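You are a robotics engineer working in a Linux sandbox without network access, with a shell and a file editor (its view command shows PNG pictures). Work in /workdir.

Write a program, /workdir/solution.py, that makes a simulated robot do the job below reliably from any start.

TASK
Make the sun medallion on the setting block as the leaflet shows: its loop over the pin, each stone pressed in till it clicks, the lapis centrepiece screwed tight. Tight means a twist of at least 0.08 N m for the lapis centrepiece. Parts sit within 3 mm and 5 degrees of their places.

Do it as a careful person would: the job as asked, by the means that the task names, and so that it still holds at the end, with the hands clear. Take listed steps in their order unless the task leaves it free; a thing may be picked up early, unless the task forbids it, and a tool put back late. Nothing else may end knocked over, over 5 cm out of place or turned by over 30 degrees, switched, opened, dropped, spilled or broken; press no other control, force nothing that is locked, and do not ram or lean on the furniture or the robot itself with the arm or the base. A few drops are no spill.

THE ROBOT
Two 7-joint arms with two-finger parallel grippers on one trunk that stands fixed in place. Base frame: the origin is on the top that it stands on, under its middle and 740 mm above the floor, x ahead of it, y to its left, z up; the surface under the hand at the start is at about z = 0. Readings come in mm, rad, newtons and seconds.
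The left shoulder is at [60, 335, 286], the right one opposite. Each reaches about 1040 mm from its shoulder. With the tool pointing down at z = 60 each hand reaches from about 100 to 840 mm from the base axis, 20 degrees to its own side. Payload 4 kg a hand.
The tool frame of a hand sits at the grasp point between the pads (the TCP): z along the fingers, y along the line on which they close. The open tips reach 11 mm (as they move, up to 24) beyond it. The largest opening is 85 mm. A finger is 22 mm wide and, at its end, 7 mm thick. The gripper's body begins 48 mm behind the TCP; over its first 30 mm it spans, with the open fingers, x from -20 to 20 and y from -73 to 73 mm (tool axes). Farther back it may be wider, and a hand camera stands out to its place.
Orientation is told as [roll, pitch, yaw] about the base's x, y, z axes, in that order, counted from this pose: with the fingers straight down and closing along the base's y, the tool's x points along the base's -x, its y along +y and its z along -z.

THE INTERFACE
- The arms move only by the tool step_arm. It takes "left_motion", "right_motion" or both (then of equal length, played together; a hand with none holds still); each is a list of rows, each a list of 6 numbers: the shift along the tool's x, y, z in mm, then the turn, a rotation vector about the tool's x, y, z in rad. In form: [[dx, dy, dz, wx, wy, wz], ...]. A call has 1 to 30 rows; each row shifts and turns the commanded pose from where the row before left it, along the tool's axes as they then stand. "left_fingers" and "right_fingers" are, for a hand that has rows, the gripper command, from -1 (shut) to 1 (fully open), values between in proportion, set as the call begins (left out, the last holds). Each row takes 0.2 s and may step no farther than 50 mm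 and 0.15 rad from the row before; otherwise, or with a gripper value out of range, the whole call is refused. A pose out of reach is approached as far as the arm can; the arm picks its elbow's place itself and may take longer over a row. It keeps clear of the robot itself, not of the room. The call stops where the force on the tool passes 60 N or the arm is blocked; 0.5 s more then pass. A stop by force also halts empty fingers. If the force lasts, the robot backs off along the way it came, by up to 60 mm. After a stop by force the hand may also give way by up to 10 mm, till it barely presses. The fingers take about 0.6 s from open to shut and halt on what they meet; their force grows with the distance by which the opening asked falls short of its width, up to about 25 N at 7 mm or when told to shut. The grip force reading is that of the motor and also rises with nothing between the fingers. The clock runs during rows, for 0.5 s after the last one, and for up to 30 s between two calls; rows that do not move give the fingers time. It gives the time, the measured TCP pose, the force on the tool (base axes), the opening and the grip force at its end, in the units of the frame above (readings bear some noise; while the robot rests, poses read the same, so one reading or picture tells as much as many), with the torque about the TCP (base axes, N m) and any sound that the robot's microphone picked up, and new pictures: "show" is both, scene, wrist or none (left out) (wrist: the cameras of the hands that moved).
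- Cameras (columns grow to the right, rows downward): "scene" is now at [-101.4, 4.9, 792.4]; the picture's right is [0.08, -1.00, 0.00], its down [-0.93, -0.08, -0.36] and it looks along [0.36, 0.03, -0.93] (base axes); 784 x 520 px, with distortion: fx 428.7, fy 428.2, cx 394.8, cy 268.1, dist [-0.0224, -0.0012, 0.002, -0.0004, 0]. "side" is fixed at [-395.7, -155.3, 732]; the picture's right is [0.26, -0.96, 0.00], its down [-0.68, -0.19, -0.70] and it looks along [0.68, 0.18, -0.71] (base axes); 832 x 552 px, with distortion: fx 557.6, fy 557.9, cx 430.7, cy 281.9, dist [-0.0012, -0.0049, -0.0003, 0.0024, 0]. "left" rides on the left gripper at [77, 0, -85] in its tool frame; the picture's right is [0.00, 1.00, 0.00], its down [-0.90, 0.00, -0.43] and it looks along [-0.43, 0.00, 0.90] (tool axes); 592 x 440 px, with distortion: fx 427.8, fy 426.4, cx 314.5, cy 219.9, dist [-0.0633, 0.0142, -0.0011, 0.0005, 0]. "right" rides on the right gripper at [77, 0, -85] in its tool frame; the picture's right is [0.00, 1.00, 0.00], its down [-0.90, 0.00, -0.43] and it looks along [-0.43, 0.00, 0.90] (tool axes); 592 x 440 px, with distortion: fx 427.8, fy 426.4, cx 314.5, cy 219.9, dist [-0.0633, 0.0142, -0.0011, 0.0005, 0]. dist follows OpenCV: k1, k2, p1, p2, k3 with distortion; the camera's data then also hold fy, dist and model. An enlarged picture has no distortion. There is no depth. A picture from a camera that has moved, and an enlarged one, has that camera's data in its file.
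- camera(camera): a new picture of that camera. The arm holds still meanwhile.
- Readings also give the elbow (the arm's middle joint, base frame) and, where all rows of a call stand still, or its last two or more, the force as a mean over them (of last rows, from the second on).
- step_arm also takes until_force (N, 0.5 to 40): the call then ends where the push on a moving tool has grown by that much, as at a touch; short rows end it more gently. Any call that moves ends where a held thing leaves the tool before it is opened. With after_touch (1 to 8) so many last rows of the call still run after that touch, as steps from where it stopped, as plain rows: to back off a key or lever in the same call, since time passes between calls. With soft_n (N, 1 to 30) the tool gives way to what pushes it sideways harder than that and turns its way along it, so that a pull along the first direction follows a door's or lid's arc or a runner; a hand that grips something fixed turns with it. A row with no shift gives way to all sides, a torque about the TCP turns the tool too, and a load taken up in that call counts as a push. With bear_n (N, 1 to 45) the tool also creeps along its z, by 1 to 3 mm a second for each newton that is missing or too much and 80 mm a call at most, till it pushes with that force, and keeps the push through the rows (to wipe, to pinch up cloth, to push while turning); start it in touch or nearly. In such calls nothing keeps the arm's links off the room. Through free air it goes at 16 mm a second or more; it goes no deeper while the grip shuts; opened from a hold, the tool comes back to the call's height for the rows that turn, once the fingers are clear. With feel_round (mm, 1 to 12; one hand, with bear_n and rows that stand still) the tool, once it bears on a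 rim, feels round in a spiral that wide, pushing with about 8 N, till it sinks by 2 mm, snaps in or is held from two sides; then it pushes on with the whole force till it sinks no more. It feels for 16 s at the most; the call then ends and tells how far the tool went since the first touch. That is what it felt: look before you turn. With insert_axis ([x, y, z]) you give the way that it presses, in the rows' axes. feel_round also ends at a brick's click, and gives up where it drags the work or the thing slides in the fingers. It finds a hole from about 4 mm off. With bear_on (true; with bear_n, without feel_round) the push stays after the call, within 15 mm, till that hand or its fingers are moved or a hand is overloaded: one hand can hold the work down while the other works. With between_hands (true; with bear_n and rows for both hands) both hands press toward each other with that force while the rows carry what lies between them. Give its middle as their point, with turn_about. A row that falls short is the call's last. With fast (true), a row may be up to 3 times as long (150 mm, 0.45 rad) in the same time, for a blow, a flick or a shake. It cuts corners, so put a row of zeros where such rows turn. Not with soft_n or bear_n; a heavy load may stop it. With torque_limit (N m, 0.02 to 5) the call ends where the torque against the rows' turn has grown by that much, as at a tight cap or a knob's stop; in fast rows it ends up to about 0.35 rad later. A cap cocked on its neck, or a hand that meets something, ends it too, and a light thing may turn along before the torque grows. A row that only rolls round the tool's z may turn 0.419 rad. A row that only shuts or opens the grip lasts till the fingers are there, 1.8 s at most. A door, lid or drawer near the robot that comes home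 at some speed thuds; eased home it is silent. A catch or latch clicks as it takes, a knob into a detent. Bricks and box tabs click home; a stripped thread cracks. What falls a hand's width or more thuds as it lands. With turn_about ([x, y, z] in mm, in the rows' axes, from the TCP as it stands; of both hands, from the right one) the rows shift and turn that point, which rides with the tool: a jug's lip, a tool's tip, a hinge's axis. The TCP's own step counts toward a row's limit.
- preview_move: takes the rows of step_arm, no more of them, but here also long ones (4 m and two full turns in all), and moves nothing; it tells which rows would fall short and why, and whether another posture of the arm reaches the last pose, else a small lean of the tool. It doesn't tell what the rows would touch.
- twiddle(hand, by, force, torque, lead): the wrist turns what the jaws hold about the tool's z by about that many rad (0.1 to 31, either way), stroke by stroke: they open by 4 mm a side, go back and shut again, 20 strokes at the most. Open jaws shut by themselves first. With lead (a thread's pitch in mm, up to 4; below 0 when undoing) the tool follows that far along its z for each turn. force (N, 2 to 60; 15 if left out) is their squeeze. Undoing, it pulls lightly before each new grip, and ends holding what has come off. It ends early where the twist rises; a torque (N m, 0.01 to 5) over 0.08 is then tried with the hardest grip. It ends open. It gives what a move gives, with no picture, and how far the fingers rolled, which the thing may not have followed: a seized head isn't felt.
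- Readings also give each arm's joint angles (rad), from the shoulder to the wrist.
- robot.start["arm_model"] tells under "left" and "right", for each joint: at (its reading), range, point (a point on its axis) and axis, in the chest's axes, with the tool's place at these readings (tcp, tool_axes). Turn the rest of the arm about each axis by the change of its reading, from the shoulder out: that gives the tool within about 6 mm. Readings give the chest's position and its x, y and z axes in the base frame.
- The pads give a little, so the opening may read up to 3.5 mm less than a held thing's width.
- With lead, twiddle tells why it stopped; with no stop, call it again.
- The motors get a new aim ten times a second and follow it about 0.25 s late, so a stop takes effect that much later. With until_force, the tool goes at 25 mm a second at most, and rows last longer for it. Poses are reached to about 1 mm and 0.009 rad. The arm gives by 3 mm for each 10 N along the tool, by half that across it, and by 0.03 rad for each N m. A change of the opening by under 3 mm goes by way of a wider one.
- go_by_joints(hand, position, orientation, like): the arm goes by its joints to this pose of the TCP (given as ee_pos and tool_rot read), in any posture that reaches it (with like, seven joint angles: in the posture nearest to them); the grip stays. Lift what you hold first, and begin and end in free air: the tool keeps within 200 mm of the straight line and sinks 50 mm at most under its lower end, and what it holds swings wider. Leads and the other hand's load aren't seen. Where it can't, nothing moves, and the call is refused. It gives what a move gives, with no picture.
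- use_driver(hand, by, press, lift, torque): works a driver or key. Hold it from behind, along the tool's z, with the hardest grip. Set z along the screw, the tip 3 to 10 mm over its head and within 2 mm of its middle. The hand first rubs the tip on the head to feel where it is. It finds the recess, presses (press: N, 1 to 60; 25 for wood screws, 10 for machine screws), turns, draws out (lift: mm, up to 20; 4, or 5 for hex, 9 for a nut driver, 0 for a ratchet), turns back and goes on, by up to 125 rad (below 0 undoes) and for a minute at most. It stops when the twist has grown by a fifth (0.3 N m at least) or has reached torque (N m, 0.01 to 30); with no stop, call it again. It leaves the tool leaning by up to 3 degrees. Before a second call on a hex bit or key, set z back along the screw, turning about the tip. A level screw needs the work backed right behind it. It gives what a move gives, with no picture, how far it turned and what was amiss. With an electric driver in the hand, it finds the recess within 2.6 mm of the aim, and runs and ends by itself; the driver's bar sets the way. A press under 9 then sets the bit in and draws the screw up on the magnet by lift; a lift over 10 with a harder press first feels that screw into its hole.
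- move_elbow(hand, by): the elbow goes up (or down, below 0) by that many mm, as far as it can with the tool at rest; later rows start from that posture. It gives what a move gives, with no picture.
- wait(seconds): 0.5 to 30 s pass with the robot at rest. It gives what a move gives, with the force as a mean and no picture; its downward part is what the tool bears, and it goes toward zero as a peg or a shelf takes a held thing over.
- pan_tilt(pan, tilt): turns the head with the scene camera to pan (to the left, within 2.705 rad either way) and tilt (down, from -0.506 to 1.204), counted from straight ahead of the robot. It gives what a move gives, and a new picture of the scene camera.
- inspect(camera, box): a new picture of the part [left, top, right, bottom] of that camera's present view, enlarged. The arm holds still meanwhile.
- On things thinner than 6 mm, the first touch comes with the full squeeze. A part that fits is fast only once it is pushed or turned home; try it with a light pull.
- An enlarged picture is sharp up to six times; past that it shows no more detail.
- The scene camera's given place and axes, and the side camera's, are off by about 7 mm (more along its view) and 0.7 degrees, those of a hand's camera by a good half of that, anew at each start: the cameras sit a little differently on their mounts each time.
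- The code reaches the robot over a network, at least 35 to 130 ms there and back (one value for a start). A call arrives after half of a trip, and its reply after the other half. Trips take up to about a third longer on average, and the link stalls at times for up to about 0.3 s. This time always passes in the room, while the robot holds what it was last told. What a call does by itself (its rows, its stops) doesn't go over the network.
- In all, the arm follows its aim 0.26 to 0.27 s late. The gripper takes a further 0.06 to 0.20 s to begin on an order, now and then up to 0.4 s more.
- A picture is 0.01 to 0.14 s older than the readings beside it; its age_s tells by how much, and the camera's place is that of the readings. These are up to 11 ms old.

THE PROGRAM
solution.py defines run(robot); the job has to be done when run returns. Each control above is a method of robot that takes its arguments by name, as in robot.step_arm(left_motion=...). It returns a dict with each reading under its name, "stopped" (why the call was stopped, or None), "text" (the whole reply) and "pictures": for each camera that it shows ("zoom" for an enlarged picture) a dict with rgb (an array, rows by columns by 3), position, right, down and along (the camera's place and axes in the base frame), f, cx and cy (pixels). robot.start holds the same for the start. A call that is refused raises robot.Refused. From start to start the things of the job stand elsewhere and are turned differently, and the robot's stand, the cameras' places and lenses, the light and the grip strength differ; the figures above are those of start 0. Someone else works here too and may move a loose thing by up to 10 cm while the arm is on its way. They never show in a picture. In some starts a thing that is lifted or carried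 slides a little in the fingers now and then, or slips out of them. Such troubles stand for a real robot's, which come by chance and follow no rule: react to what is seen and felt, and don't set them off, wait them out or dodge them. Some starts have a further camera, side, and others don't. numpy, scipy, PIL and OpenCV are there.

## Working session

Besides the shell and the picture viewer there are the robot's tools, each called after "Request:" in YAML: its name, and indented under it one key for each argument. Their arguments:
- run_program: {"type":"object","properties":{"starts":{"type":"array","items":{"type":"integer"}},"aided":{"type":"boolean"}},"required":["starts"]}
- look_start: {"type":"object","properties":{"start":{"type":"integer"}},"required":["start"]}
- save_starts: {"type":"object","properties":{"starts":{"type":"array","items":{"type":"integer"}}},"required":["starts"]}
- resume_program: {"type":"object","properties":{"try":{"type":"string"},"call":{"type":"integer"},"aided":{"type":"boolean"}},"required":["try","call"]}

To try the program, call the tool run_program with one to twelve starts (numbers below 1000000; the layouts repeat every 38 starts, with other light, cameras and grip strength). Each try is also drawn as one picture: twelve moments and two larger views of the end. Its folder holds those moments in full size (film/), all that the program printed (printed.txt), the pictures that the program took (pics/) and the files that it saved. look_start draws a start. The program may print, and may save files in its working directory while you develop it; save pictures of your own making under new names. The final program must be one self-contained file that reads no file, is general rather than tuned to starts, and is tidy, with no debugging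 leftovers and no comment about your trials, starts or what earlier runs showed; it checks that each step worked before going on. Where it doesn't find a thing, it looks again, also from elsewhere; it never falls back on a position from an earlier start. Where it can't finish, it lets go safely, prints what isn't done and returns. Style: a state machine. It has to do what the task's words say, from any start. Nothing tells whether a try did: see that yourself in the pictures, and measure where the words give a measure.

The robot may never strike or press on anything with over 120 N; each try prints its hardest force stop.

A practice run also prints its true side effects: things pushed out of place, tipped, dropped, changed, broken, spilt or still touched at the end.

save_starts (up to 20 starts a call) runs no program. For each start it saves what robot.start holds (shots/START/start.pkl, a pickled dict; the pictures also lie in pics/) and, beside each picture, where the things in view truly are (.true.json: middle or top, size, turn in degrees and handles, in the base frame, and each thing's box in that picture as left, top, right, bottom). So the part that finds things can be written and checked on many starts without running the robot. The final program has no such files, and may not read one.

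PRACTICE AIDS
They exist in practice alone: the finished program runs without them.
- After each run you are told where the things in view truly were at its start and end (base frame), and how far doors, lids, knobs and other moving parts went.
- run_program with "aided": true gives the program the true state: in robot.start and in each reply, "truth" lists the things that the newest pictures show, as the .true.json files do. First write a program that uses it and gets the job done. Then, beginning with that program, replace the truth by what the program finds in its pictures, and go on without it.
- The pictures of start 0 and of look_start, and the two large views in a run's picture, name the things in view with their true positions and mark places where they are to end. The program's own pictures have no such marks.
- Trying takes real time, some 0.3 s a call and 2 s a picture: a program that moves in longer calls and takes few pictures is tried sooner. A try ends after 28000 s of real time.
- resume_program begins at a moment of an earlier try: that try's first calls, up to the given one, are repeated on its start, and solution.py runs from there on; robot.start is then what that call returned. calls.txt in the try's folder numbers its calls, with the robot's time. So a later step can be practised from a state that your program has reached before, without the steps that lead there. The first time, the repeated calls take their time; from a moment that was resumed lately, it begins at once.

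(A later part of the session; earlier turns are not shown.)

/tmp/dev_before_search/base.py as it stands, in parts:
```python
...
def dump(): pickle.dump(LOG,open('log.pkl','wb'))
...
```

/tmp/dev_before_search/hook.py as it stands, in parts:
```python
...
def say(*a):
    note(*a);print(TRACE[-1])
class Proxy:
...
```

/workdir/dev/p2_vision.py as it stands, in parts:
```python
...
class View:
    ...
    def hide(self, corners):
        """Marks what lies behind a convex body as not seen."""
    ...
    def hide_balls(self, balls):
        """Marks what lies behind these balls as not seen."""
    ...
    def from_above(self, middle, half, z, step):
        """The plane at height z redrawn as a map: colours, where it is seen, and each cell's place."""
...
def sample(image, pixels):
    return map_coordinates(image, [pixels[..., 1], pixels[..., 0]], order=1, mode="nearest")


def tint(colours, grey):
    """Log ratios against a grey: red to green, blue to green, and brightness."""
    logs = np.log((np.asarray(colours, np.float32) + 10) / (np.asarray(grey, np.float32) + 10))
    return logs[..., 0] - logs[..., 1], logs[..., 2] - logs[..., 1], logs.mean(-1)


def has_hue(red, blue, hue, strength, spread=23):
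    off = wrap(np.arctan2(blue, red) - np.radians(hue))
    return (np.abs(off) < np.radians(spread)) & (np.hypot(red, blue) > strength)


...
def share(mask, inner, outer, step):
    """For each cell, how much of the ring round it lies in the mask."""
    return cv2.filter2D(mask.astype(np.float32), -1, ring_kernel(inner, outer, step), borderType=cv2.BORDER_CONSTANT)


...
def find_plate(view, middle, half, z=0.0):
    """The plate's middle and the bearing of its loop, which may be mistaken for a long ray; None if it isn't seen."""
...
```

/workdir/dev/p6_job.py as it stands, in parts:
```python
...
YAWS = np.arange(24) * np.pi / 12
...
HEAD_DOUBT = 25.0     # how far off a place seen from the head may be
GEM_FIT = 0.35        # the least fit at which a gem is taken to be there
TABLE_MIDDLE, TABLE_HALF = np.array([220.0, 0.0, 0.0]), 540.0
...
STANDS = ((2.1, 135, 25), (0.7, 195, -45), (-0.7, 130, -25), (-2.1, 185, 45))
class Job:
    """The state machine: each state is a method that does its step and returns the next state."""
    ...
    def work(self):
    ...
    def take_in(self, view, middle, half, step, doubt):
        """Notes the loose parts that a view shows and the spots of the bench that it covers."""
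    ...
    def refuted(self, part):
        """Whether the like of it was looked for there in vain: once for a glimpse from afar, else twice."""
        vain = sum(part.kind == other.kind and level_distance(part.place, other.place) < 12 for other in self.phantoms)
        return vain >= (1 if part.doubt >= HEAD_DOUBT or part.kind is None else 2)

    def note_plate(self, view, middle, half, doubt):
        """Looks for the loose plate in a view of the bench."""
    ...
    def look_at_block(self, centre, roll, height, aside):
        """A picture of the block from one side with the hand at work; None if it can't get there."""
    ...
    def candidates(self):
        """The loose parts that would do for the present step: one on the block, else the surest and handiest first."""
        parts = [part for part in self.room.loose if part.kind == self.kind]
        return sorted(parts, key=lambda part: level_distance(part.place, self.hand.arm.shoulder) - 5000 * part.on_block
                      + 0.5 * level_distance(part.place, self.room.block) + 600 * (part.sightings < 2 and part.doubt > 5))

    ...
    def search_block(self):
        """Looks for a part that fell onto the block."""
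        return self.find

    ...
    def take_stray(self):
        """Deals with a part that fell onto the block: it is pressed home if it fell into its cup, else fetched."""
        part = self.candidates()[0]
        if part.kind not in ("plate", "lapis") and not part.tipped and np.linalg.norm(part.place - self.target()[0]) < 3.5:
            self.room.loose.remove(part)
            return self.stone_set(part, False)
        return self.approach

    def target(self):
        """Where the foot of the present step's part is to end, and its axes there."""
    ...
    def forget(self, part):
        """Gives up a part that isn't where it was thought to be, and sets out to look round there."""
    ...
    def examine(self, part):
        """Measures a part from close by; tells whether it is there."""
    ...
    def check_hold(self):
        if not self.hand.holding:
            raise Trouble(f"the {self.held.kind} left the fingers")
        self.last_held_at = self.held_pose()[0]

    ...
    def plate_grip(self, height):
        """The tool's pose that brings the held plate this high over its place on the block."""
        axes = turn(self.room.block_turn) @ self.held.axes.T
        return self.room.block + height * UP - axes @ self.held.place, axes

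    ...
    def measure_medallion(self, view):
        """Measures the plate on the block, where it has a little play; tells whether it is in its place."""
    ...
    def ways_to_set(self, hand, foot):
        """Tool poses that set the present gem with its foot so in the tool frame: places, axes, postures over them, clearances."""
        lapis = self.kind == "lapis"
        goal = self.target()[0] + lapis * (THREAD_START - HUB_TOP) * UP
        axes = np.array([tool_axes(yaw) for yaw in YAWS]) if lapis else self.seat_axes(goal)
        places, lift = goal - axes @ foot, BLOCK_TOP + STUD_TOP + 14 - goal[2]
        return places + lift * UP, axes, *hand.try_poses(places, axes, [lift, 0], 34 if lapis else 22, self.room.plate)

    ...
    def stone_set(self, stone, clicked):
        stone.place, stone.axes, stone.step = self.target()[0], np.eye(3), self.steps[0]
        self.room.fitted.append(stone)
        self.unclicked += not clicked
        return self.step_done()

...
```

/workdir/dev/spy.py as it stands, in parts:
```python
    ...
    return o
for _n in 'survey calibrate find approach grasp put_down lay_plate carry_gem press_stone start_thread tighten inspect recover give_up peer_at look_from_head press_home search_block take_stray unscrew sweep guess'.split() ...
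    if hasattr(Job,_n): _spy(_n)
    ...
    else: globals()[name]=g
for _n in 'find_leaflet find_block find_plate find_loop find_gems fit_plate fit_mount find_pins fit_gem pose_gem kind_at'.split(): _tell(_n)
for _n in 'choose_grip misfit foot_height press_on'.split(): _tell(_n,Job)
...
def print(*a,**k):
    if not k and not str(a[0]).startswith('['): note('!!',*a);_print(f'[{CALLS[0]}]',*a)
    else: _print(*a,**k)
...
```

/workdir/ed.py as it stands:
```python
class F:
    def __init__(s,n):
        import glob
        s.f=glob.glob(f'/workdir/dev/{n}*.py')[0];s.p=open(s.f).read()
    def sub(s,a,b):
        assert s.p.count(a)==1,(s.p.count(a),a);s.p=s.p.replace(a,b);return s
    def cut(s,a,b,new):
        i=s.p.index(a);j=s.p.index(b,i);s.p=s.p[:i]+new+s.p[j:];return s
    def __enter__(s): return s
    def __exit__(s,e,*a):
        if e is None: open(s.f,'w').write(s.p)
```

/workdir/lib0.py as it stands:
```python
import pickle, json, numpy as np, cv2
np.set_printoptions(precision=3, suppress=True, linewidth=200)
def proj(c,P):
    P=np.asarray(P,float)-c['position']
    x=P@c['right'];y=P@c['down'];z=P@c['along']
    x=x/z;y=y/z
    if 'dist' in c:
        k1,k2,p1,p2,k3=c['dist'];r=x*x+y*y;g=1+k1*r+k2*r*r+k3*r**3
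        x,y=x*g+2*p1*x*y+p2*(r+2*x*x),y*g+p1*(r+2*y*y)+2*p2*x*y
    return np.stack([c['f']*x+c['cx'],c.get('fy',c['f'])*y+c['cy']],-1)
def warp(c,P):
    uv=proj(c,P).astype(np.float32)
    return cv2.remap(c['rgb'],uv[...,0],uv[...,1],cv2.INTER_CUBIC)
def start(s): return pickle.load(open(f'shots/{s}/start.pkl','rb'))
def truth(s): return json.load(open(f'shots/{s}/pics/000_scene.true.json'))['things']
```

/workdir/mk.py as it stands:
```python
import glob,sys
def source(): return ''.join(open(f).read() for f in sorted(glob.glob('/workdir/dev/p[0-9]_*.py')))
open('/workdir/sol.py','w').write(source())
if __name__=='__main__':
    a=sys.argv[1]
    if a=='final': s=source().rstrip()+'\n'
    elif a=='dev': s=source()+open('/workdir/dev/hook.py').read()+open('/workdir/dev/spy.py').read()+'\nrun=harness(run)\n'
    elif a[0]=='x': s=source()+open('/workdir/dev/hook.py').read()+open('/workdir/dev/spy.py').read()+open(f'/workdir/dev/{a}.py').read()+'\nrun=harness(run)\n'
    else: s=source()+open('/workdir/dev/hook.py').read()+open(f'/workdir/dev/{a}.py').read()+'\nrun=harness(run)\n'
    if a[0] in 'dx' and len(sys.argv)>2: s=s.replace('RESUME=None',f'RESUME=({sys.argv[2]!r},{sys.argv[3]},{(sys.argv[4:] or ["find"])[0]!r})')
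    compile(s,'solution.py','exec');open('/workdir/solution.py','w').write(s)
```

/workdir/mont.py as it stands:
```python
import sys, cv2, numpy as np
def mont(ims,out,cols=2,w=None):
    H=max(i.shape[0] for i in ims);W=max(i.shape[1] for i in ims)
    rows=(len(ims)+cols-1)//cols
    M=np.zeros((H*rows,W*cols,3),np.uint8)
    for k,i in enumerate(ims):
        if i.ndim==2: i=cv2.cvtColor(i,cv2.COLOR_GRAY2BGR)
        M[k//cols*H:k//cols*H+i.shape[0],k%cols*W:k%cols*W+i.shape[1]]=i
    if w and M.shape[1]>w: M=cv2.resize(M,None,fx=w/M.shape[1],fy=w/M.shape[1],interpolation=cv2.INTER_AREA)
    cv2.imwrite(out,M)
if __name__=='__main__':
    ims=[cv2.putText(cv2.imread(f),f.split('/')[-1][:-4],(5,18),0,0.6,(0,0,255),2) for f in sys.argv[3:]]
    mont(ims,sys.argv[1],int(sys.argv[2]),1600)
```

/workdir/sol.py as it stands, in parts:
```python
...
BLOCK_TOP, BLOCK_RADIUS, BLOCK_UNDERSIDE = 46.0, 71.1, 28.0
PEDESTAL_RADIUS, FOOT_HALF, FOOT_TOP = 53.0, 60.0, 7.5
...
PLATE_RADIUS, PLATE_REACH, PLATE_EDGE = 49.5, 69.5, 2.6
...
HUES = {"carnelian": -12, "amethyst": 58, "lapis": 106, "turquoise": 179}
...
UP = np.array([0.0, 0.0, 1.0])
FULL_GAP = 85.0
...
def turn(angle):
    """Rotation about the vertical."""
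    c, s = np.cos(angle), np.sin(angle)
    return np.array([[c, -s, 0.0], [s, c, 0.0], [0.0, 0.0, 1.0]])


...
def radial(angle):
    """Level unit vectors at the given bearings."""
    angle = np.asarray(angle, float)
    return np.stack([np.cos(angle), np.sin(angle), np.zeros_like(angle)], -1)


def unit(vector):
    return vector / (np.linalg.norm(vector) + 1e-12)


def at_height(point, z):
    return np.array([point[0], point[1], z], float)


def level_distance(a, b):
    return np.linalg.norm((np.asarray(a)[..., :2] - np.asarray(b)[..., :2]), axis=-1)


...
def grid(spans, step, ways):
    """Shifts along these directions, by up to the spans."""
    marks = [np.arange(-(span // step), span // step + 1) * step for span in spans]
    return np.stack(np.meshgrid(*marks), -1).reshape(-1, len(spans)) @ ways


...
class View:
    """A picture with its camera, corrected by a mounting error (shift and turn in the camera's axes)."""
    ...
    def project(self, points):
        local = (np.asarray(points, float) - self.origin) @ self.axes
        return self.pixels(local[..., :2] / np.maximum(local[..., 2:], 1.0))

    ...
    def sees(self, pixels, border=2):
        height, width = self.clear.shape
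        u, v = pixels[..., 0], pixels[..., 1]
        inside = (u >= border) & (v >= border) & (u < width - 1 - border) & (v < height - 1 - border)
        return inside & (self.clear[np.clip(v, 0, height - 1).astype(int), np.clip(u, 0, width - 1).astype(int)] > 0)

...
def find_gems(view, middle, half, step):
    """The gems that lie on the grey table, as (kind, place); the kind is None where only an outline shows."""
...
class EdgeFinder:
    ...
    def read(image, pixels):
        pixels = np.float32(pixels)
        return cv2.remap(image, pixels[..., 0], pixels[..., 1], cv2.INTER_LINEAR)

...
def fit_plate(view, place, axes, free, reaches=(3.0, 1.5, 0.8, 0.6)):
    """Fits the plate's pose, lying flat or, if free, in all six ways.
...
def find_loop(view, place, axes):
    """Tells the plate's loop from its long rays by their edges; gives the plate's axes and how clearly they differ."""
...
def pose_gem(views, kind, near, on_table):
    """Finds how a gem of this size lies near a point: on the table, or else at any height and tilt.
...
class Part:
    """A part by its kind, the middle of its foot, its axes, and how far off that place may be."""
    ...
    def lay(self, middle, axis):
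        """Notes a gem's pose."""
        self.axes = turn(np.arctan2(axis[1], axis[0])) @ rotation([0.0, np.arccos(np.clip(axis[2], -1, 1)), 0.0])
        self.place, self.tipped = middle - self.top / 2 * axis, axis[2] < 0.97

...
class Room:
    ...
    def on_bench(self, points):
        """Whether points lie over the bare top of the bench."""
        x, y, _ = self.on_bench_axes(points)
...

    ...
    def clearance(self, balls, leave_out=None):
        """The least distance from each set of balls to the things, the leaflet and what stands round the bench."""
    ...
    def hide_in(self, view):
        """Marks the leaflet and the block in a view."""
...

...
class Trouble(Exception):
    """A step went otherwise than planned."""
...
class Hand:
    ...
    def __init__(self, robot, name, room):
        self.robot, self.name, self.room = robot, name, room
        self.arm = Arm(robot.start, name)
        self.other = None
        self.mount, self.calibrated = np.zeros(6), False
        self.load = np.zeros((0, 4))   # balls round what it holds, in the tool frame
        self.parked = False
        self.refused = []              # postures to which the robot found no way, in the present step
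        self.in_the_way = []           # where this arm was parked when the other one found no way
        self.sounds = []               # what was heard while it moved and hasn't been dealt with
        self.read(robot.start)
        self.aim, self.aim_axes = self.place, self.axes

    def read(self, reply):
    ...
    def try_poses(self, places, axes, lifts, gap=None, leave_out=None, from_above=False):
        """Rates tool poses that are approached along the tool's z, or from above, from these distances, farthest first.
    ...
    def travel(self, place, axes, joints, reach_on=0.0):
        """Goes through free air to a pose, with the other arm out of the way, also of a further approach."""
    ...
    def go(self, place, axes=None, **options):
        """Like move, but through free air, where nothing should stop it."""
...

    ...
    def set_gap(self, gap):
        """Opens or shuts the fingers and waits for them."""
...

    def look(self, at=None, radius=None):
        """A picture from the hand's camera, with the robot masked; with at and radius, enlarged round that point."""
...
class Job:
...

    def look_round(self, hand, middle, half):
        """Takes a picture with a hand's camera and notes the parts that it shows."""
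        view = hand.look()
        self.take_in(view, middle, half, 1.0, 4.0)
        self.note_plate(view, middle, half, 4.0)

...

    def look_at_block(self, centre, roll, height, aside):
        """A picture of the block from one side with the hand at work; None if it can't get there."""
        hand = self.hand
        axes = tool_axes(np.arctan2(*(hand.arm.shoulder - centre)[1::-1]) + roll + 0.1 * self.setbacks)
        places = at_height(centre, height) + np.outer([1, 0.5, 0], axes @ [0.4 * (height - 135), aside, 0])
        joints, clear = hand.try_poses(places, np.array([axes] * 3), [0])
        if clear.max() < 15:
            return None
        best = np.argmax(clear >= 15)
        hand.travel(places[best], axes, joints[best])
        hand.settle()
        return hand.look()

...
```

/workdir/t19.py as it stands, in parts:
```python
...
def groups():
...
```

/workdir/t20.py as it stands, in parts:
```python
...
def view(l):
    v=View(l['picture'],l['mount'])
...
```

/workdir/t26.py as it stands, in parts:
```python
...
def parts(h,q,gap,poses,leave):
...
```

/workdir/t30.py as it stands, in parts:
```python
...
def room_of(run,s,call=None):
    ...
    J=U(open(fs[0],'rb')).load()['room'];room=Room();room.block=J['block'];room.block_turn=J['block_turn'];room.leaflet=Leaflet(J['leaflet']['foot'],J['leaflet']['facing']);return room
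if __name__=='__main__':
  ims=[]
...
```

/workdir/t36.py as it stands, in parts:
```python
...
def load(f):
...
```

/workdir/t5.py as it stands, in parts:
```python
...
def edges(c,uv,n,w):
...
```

```bash
cd /workdir && cat > t38.py <<'E'
import mk,glob,pickle,sys,re,lg
from sol import *
from t20 import view
from t30 import room_of
from lib0 import truth
from mont import mont
np.set_printoptions(precision=1,suppress=True,linewidth=200)
def cases():
    out=[]
    for run,ss in ((25,(0,14,16,22,23,26,28,29,30,31,32)),):
      for s in ss:
        L=lg.load(f'{run}:{s}');room=room_of(run,s);T=truth(s)[1:-1];tr=open(f'runs/{run:03d}_start{s}/trace.txt').read().split('\n')
        taken={}
        for t in tr:
            m=re.match(r'\[(\d+)\].*pose_gem \(\[([^\]]*)\]',t)
            if m:
                p=np.array(m[2].split(),float)
                for j,g in enumerate(T):
                    if level_distance(g['centre'],p)<6: taken.setdefault(j,int(m[1]))
        n=0
        for i,l in enumerate(L):
            if l['tag'] in('look_round','look_at_block') and l['calibrated'] and (n<25 or s==30):
                n+=1;out.append((s,i,l,room,[(g['name'].split()[0],np.array(g['centre'])) for j,g in enumerate(T) if taken.get(j,999 if s==31 else -1)>l['call']]))
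    return out
if __name__=='__main__':
    ims=[];n=0;fp=[];nn=0
    def crop(v,p,txt):
        c=v.project(p);r=int(40*v.focal[0]/np.linalg.norm(p-v.origin));im=v.rgb[:,:,::-1].copy();im[v.clear==0,2]=200
        return cv2.putText(cv2.resize(cv2.getRectSubPix(im,(2*r,2*r),tuple(map(float,c))),(150,150)),txt,(2,12),0,0.4,(0,255,0),1)
    for s,i,l,room,G in cases():
        v=view(l);room.hide_in(v);mid=v.origin+v.axes[:,2]*v.origin[2]/-v.axes[2,2]
        F=[(k,p) for k,p in find_gems(v,mid,180,1.0) if room.on_bench(p)];nn+=sum(k is None for k,p in F)
        for k,p in G:
            if v.sees(v.project(p+10*radial(np.arange(8)*np.pi/4))).all() and np.abs(p-mid)[:2].max()<160:
                n+=1
                if not any(a==k and level_distance(p,q)<9 for a,q in F): ims.append(crop(v,p,f'{s}.{i} {k[:4]}'+'N'*any(level_distance(p,q)<9 for a,q in F)))
        for k,q in F:
            if k and not any(level_distance(p,q)<14 and a==k for a,p in G): fp.append(crop(v,q+8*UP,f'FP {s}.{i} {k[:4]}'))
    print(n,'missed',len(ims),'false',len(fp),'none',nn);mont((ims+fp)[:66],'v/a.png',11,1700)
E
python3 t38.py
```

```text
269 missed 5 false 14 none 36
```

View /workdir/v/a.png

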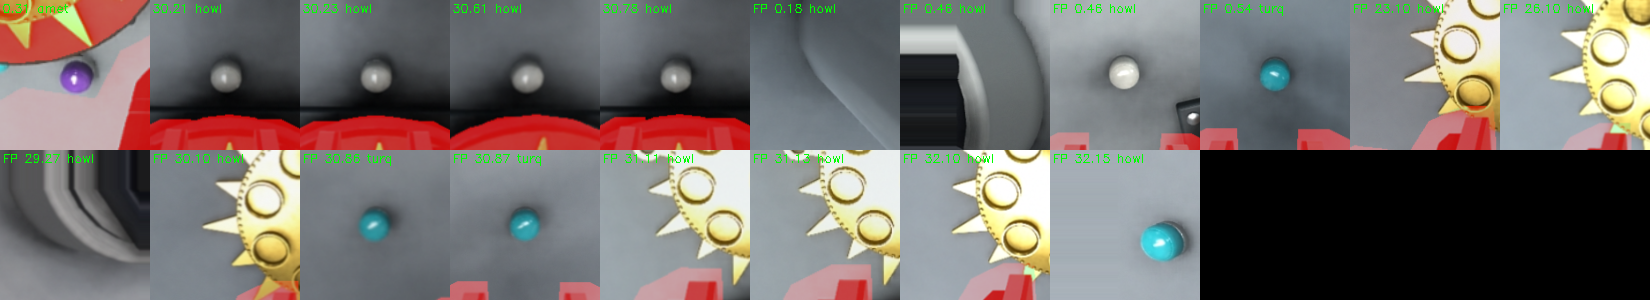

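```bash
cd /workdir && python3 - <<'E'
from ed import F
with F('p2') as f:
    f.sub("(bright > -0.75)","(bright > -1.35)")
with F('p5') as f:
    f.sub('''            view.hide(np.concatenate([at_height(self.block, z) + radius * ring for z in heights]))
''','''            view.hide(np.concatenate([at_height(self.block, z) + radius * ring for z in heights]))
        if self.block_turn is not None:
            corners = np.sqrt(2) * (FOOT_HALF + 1) * radial(self.block_turn + np.pi / 4 + np.arange(4) * np.pi / 2)
            view.hide(np.concatenate([at_height(self.block, z) + corners for z in (0, FOOT_TOP)]))
''')
E
sed -i "s/f'FP {s}.{i} {k\[:4\]}'))/f'FP {s}.{i} {k[:4]}'));print(s,i,k,q)/" t38.py; python3 t38.py
```

```text
0 18 howlite [  60.4 -286.5    0. ]
0 42 howlite [  54.9 -105.1    0. ]
0 46 howlite [20.7 11.3  0. ]
0 46 howlite [160.7  23.8   0. ]
0 54 turquoise [397.  134.2   0. ]
23 10 howlite [236.9 142.4   0. ]
26 10 howlite [327.4 285.1   0. ]
30 10 howlite [228.6 217.7   0. ]
30 86 turquoise [ 452.9 -263.     0. ]
30 87 turquoise [ 453.1 -263.4    0. ]
31 11 howlite [369.3 181.6   0. ]
31 13 howlite [369.2 181.2   0. ]
32 10 howlite [252.7 159.5   0. ]
265 missed 1 false 13 none 78
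```

View /workdir/v/a.png

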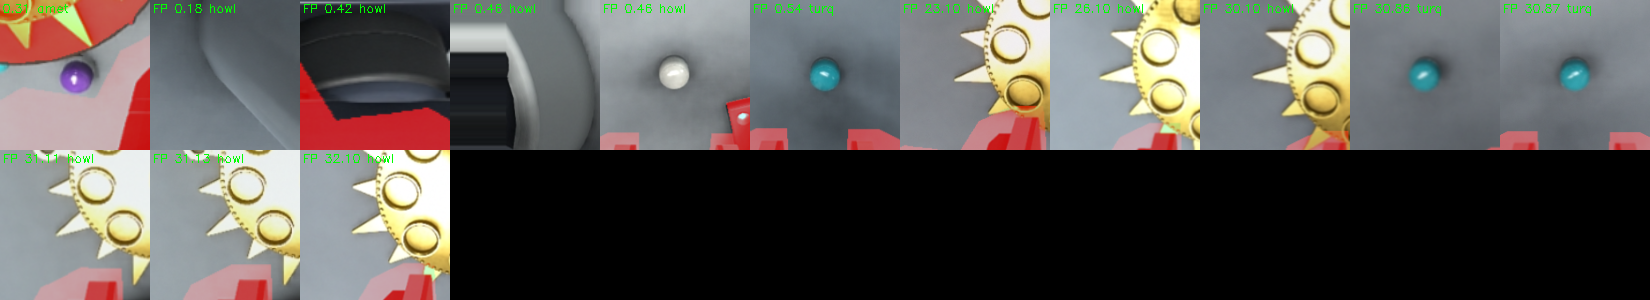

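```bash
cd /workdir && sed -e "s/if k and not any(level_distance(p,q)<14 and a==k/if k is None and not any(level_distance(p,q)<14/; s/{i} {k\[:4\]}'));print(s,i,k,q)/{i}'))/" t38.py > t39.py && python3 t39.py
```

```text
265 missed 1 false 73 none 78
```

View /workdir/v/a.png

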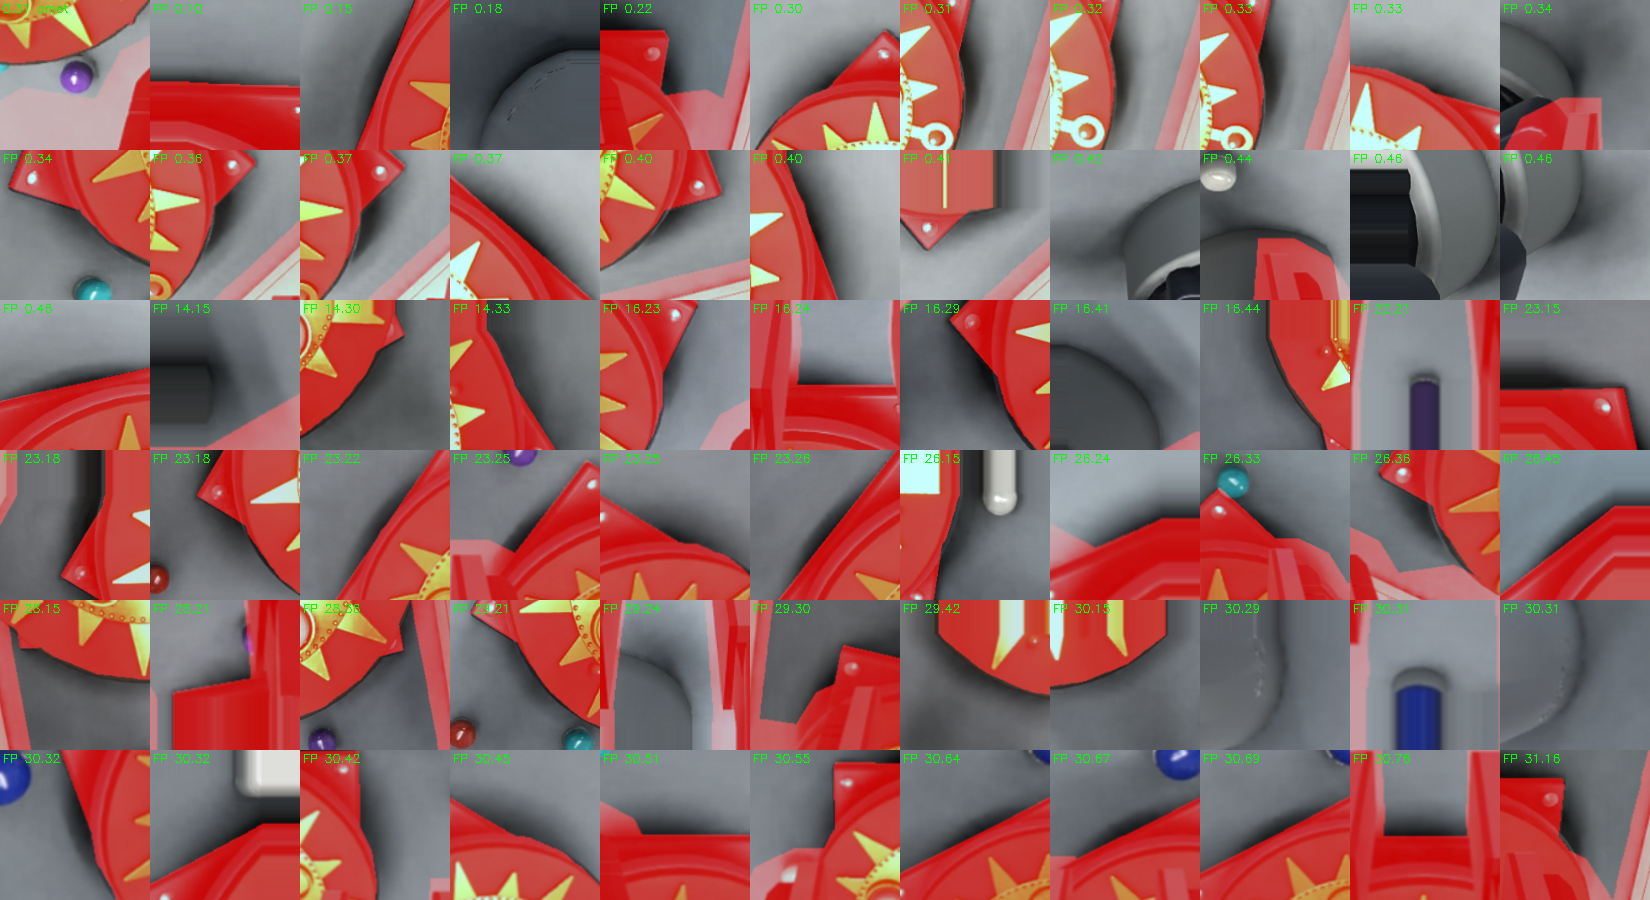

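```bash
cd /workdir && python3 - <<'E'
from ed import F
with F('p2') as f:
    f.sub('''    slope = np.hypot(*np.gradient(np.log(np.float32(colours) + 25), step, axis=(0, 1))).max(2)
    sharp = (slope > 0.045) & seen
''','''    down, right = np.gradient(np.log(np.float32(colours) + 25), step, axis=(0, 1))
    sharp = (np.hypot(down, right).max(2) > 0.045) & seen
    grain = np.exp(2j * np.arctan2(down.sum(2), right.sum(2)))   # cancels out over edges that run all ways
''')
    f.sub('''            if (bare.sum() > 0.3 * around.sum() and bare.sum() > 0.5 * (seen & around).sum()
                    and bare.sum() > 0.85 * (plain & around).sum() and sharp[away < radius + 3].mean() > 0.08
                    and all(level_distance(place, other) > 13 for _, other in found)):
''','''            edges = sharp & (away < radius + 3)
            if (bare.sum() > max(0.3 * around.sum(), 0.5 * (seen & around).sum(), 0.85 * (plain & around).sum())
                    and edges.sum() > 0.08 * (away < radius + 3).sum() and (kind in HUES or abs(grain[edges].mean()) < 0.45)
                    and all(level_distance(place, other) > 13 for _, other in found)):
''')
E
python3 t38.py | tail -1; python3 t39.py
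```

```text
265 missed 1 false 10 none 8
265 missed 1 false 3 none 8
```

View /workdir/v/a.png

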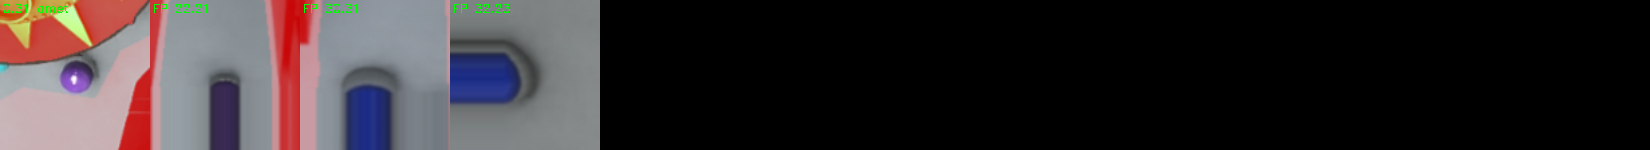

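```bash
cd /workdir && sed -n 1,25p t19.py; cat > t40.py <<'E'
import mk,sys,lg
from sol import *
from lib0 import start,truth
from t19 import groups
from t20 import view
np.set_printoptions(precision=0,suppress=True,linewidth=200)
miss=0;n=0
for run,ss in ((25,(0,14,16,18,22,23,26,28,29,30,31,32)),(24,(5,7,8,9,11,12,13,15,25))):
  for s in ss:
    v=View(lg.load(f'{run}:{s}')[1]['picture']);F=find_gems(v,np.array([220,0,0.]),540,1.5)
    for t in truth(s)[1:-1]:
        n+=1;k=t['name'].split()[0]
        if not any(a==k and level_distance(p,t['centre'])<35 for a,p in F): miss+=1;print(s,k,np.array(t['centre']))
print(n,miss)
for g in groups():
    l=g.get('full')
    if l is None: continue
    v=view(l);F=[k for k,p in find_gems(v,g['P'],130,1.0) if level_distance(p,g['P'])<14]
    if F!=[g['kind']]: print(g['kind'],g['t']['tilt'],F)
E
python3 t40.py
```

```text
import lg,cv2,numpy as np,pickle
from mont import mont
def groups():
    G=[]
    for s in (5,6,7,8):
        L=lg.load(f'19:{s}')
        for l in L:
            if 'gem' not in l: continue
            kind,P=l['gem']
            if not G or G[-1]['s']!=s or not np.array_equal(G[-1]['P'],P) or l['tag']=='full': G.append(dict(s=s,kind=kind,P=P,full=None,z=[]))
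            if l['tag']=='full': G[-1]['full']=l
            else: G[-1]['z'].append(l)
    for g in G:
        l=g['z'][-1];T=[t for t in l['truth'] if t['name'].startswith(g['kind'])]
        g['t']=min(T,key=lambda t:np.hypot(*(np.array(t['centre'])-g['P'])[:2]))
    return G
if __name__=='__main__':
    G=groups();ims=[]
    for i,g in enumerate(G):
        print(i,g['s'],g['kind'],g['P'],g['t']['centre'],g['t']['tilt'],g['t']['foot_top_z'],len(g['z']))
        for l in (g['z'][0],g['z'][-1]):
            im=l['picture']['rgb'][:,:,::-1];h,w=im.shape[:2];im=cv2.resize(im[:,(w-h)//2:(w+h)//2],(200,200),interpolation=cv2.INTER_AREA)
            ims.append(cv2.putText(im,f"{i} t{g['t']['tilt']}",(3,14),0,0.5,(0,0,255),1))
    print(l['picture']['rgb'].shape)
    mont(ims,'v/a.png',8,1600)
0 howlite [-111.  -10.    7.]
25 turquoise [398. -42.   7.]
189 2
lapis 134 ['howlite']
carnelian 180 ['howlite']
carnelian 180 ['howlite']
carnelian 180 ['howlite']
turquoise 130 [None]
```

```bash
cd /workdir && python3 - <<'E'
from ed import F
with F('p2') as f:
    f.p=f.p.rstrip()+'''


def find_stray(views, block, radius):
    """The middle of a thing of this radius on the block that shows neither brass nor brown from any side, or None."""
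    step, half = 1.0, 80
    middles = block + 17 * UP + grid((70, 70, 10), 2.0, np.eye(3))
    middles = middles[level_distance(middles, block) < BLOCK_RADIUS]
    odd, seen_by = [], []
    for view in views:
        colours, seen, places = view.from_above(block, half, BLOCK_TOP + 2, step)
        red, blue, bright = tint(colours, view.grey)
        seen &= level_distance(places, block) < BLOCK_RADIUS - 2
        warm = (red - blue > 0.13) & ~has_hue(red, blue, HUES["carnelian"], 0.6)
        behind = view.origin + (middles - view.origin) * ((places[0, 0, 2] - view.origin[2]) / (middles[:, 2:] - view.origin[2]))
        cells = ((behind - block)[:, :2] + half) / step
        odd.append(sample(share(seen & ~warm & (bright > -1.3), 0, radius, step), cells))
        seen_by.append(sample(share(seen, 0, radius, step), cells))
    scores = (np.sum(odd, 0) - 1.5 * np.subtract(seen_by, odd).max(0)) / (np.sum(seen_by, 0) + 0.6)
    return middles[scores.argmax()] if scores.max() > 0.3 else None


'''
with F('p5') as f:
    f.sub('''        for kind, place in find_gems(view, middle, half, step):
            if not self.on_bench(place):
                continue
''','''        plates = [part.place for part in self.loose if part.kind == "plate"]
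        for kind, place in find_gems(view, middle, half, step):
            if not self.on_bench(place) or any(level_distance(place, plate) < PLATE_REACH + 3 for plate in plates):
                continue
''')
with F('p6') as f:
    f.cut('    def take_in(self','    def refuted','''    def take_in(self, view, middle, half, step, doubt, with_plate=False):
        """Notes the loose parts that a view shows and the spots of the bench that it covers."""
        room = self.room
        room.hide_in(view)
        if with_plate and self.kind == "plate":
            self.note_plate(view, middle, half, doubt)
        room.take_in(view, middle, half, step, doubt)
        room.loose = [part for part in room.loose if part.kind == "plate" or not self.refuted(part)]
        near, far = [view.sees(view.project(self.unseen[:, None] + radius * radial(YAWS[::3]))).mean(1) for radius in (6, 20)]
        self.unseen = self.unseen[(near < 1) | (far < 0.5) | (np.abs(self.unseen - middle)[:, :2].max(1) > half - 15)]

''')
    f.sub('find_plate(view, middle, half) if self.kind == "plate" else None','find_plate(view, middle, half)')
    f.sub('''        view = hand.look()
        self.take_in(view, middle, half, 1.0, 4.0)
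        self.note_plate(view, middle, half, 4.0)
''','''        self.take_in(hand.look(), middle, half, 1.0, 4.0, True)
''')
    f.sub('''        self.take_in(view, TABLE_MIDDLE, TABLE_HALF, 1.5, HEAD_DOUBT)
        self.note_plate(view, TABLE_MIDDLE, TABLE_HALF, HEAD_DOUBT)
''','''        self.take_in(view, TABLE_MIDDLE, TABLE_HALF, 1.5, HEAD_DOUBT, True)
''')
    f.sub('(self.room.clearance(balls) > 4)','(self.room.clearance(balls) > 7)')
    f.sub('''    # ------------------------------------------------------------------------ getting ready
''','''    def stands(self):
        """The stands for looking at the block, in the order that suits the wrist."""
        return STANDS if self.hand.joints[6] < 0 else STANDS[::-1]

    # ------------------------------------------------------------------------ getting ready
''')
    f.p=f.p.replace('for stand in STANDS if hand.joints[6] < 0 else STANDS[::-1]:','for stand in self.stands():').replace('for stand in STANDS if self.hand.joints[6] < 0 else STANDS[::-1]:','for stand in self.stands():')
    f.cut('    def search_block','    # ------------------------------------------------------------------------ fetching','''    def search_block(self):
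        """Looks from several sides for a part that fell onto the block."""
        room, part = self.room, Part(self.kind, None, 1.0)
        self.hand.set_gap(FULL_GAP)
        views = [view for stand in self.stands() if (view := self.look_at_block(room.block, *stand)) is not None]
        if views and self.kind == "plate":
            pose = pose_plate(views, room.block)
            if pose is not None:
                part.place, part.axes = pose
        elif views:
            for view in views:
                view.hide_balls([[*gem.middle, gem.radius + 2] for gem in room.fitted])
            near = find_stray(views, room.block, part.radius - 1)
            if near is not None:
                middle, axis, fit, _ = pose_gem(views, self.kind, near, False)
                if fit > GEM_FIT:
                    part.lay(middle, axis)
        if part.place is not None:
            room.loose = [other for other in room.loose if not other.on_block] + [part]
            return self.take_stray
        for view in views:
            self.take_in(view, room.block, 230, 1.2, 4.0, True)
        return self.find

''')
    f.cut('    def take_stray','    def target','''    def take_stray(self):
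        """Goes on to fetch a part that fell onto the block, unless it fell into its place."""
        room, part = self.room, self.candidates()[0]
        place, axes = self.target()
        if part.kind == "plate" and np.abs(part.axes - axes).max() < 0.06 and np.linalg.norm(part.place - place) < 2.5:
            room.loose.remove(part)
            room.plate, part.place = part, at_height(part.place, BLOCK_TOP)
            return self.check_plate
        if part.kind not in ("plate", "lapis") and not part.tipped and np.linalg.norm(part.place - place) < 3.5:
            room.loose.remove(part)
            return self.stone_set(part, False)
        return self.approach

''')
    f.sub('''        hand.go(hand.aim + 40 * UP, step=10.0, rest=1)
        if not self.measure_medallion(hand.look()):
            room.plate = None
            self.miss(room.block, fell=True)
''','''        hand.go(hand.aim + 40 * UP, step=10.0, rest=1)
        return self.check_plate

    def check_plate(self):
        room = self.room
        room.plate.axes = turn(np.arctan2(room.plate.axes[1, 0], room.plate.axes[0, 0]))
        if not self.measure_medallion(self.hand.look()):
            room.plate = None
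            self.miss(room.block, fell=True)
''')
    f.sub('''room.plate.place, room.plate.axes = at_height(place, BLOCK_TOP), turn(np.arctan2(axes[1, 0], axes[0, 0]))''','''room.plate.place = at_height(place, BLOCK_TOP)''')
    f.sub('''                if not (part.doubt < 2 if part.kind == "plate" else part.sightings > sightings):
                    self.forget(part)
                    return self.find
''','''                if not (part.doubt < 2 if part.kind == "plate" else part.sightings > sightings or self.examine(part)):
                    self.forget(part)
                    return self.find
                if part not in self.room.loose:
                    self.room.loose.append(part)
''')
    f.sub('return self.take_stray if parts[0].on_block else self.approach','return self.approach')
with F('p3') as f:
    f.sub('''def fit_mount(views''','''def pose_plate(views, block):
    """The pose of a plate that lies on the block, perhaps aslant on its pins, or None."""
    poses = []
    for view in views:
        found = find_plate(view, block, BLOCK_RADIUS, BLOCK_TOP + 3)
        if found is not None:
            place, axes, _ = fit_plate(view, found[0], turn(found[1]), True, (5.0, 3.0, 1.5, 0.8))
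            axes, clearness = find_loop(view, place, axes)
            place, axes, fit = fit_plate(view, place, axes, True)
            poses += [(fit, place, axes)] * (fit > 0.45 and clearness > 0.2)
    return max(poses, key=lambda pose: pose[0])[1:] if poses else None


def fit_mount(views''')
E
sed -i "s/find_plate find_loop/find_plate find_loop find_stray pose_plate/; s/search_block take_stray/search_block check_plate take_stray/" dev/spy.py
cat > dev/x4.py <<'E'
def run(robot):
    job=Job(robot);pickle.dump(dict(robot.start),open('first.pkl','wb'))
    rng=np.random.default_rng(int(abs(robot.start['left_ee_pos'][0])*10));left=dict(plate=1,carnelian=1,howlite=1,turquoise=1,amethyst=1,lapis=1)
    def drop(place,axes):
        h=job.hand;q,c=h.try_poses(place,axes,[0])
        if c[0]<0: return
        h.travel(place,axes,q[0]);job.check_hold();left[job.kind]-=1
        h.set_gap(job.held.width+14);h.look()
        T=[t for t in Proxy.truth if job.kind in t['name']];t=min(T,key=lambda t:level_distance(t['centre'],job.room.block)+(999 if any(level_distance(g.place,t['centre'])<3 for g in job.room.fitted) else 0)) if T else None
        say('DROP',job.kind,'off',(place-job.room.block)[:2],'->',t and (np.array(t['centre']),np.array(t['centre'])-job.room.block,t.get('tilt'),t.get('yaw')))
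        raise Trouble('dropped')
    cg,lp=job.carry_gem,job.lay_plate
    def carry_gem():
        if left[job.kind]>0:
            places,axes,joints,clear=job.ways_to_set(job.hand,job.held.place);i=clear.argmax()
            drop(places[i]+rng.uniform(0,1)**1.3*70*radial(np.arctan2(*(job.hand.place-places[i])[1::-1])+rng.uniform(-.5,.5)),axes[i])
        return cg()
    def lay_plate():
        if left['plate']>0:
            p,a=job.plate_grip(28);u=rng.uniform(0,1)**1.5
            drop(p+u*70*unit(at_height(job.hand.place-p,0)),turn(u*rng.uniform(-1,1))@a)
        return lp()
    job.carry_gem,job.lay_plate=carry_gem,lay_plate
    job.work()
E
python3 mk.py x4
```

```text
(no output)
```

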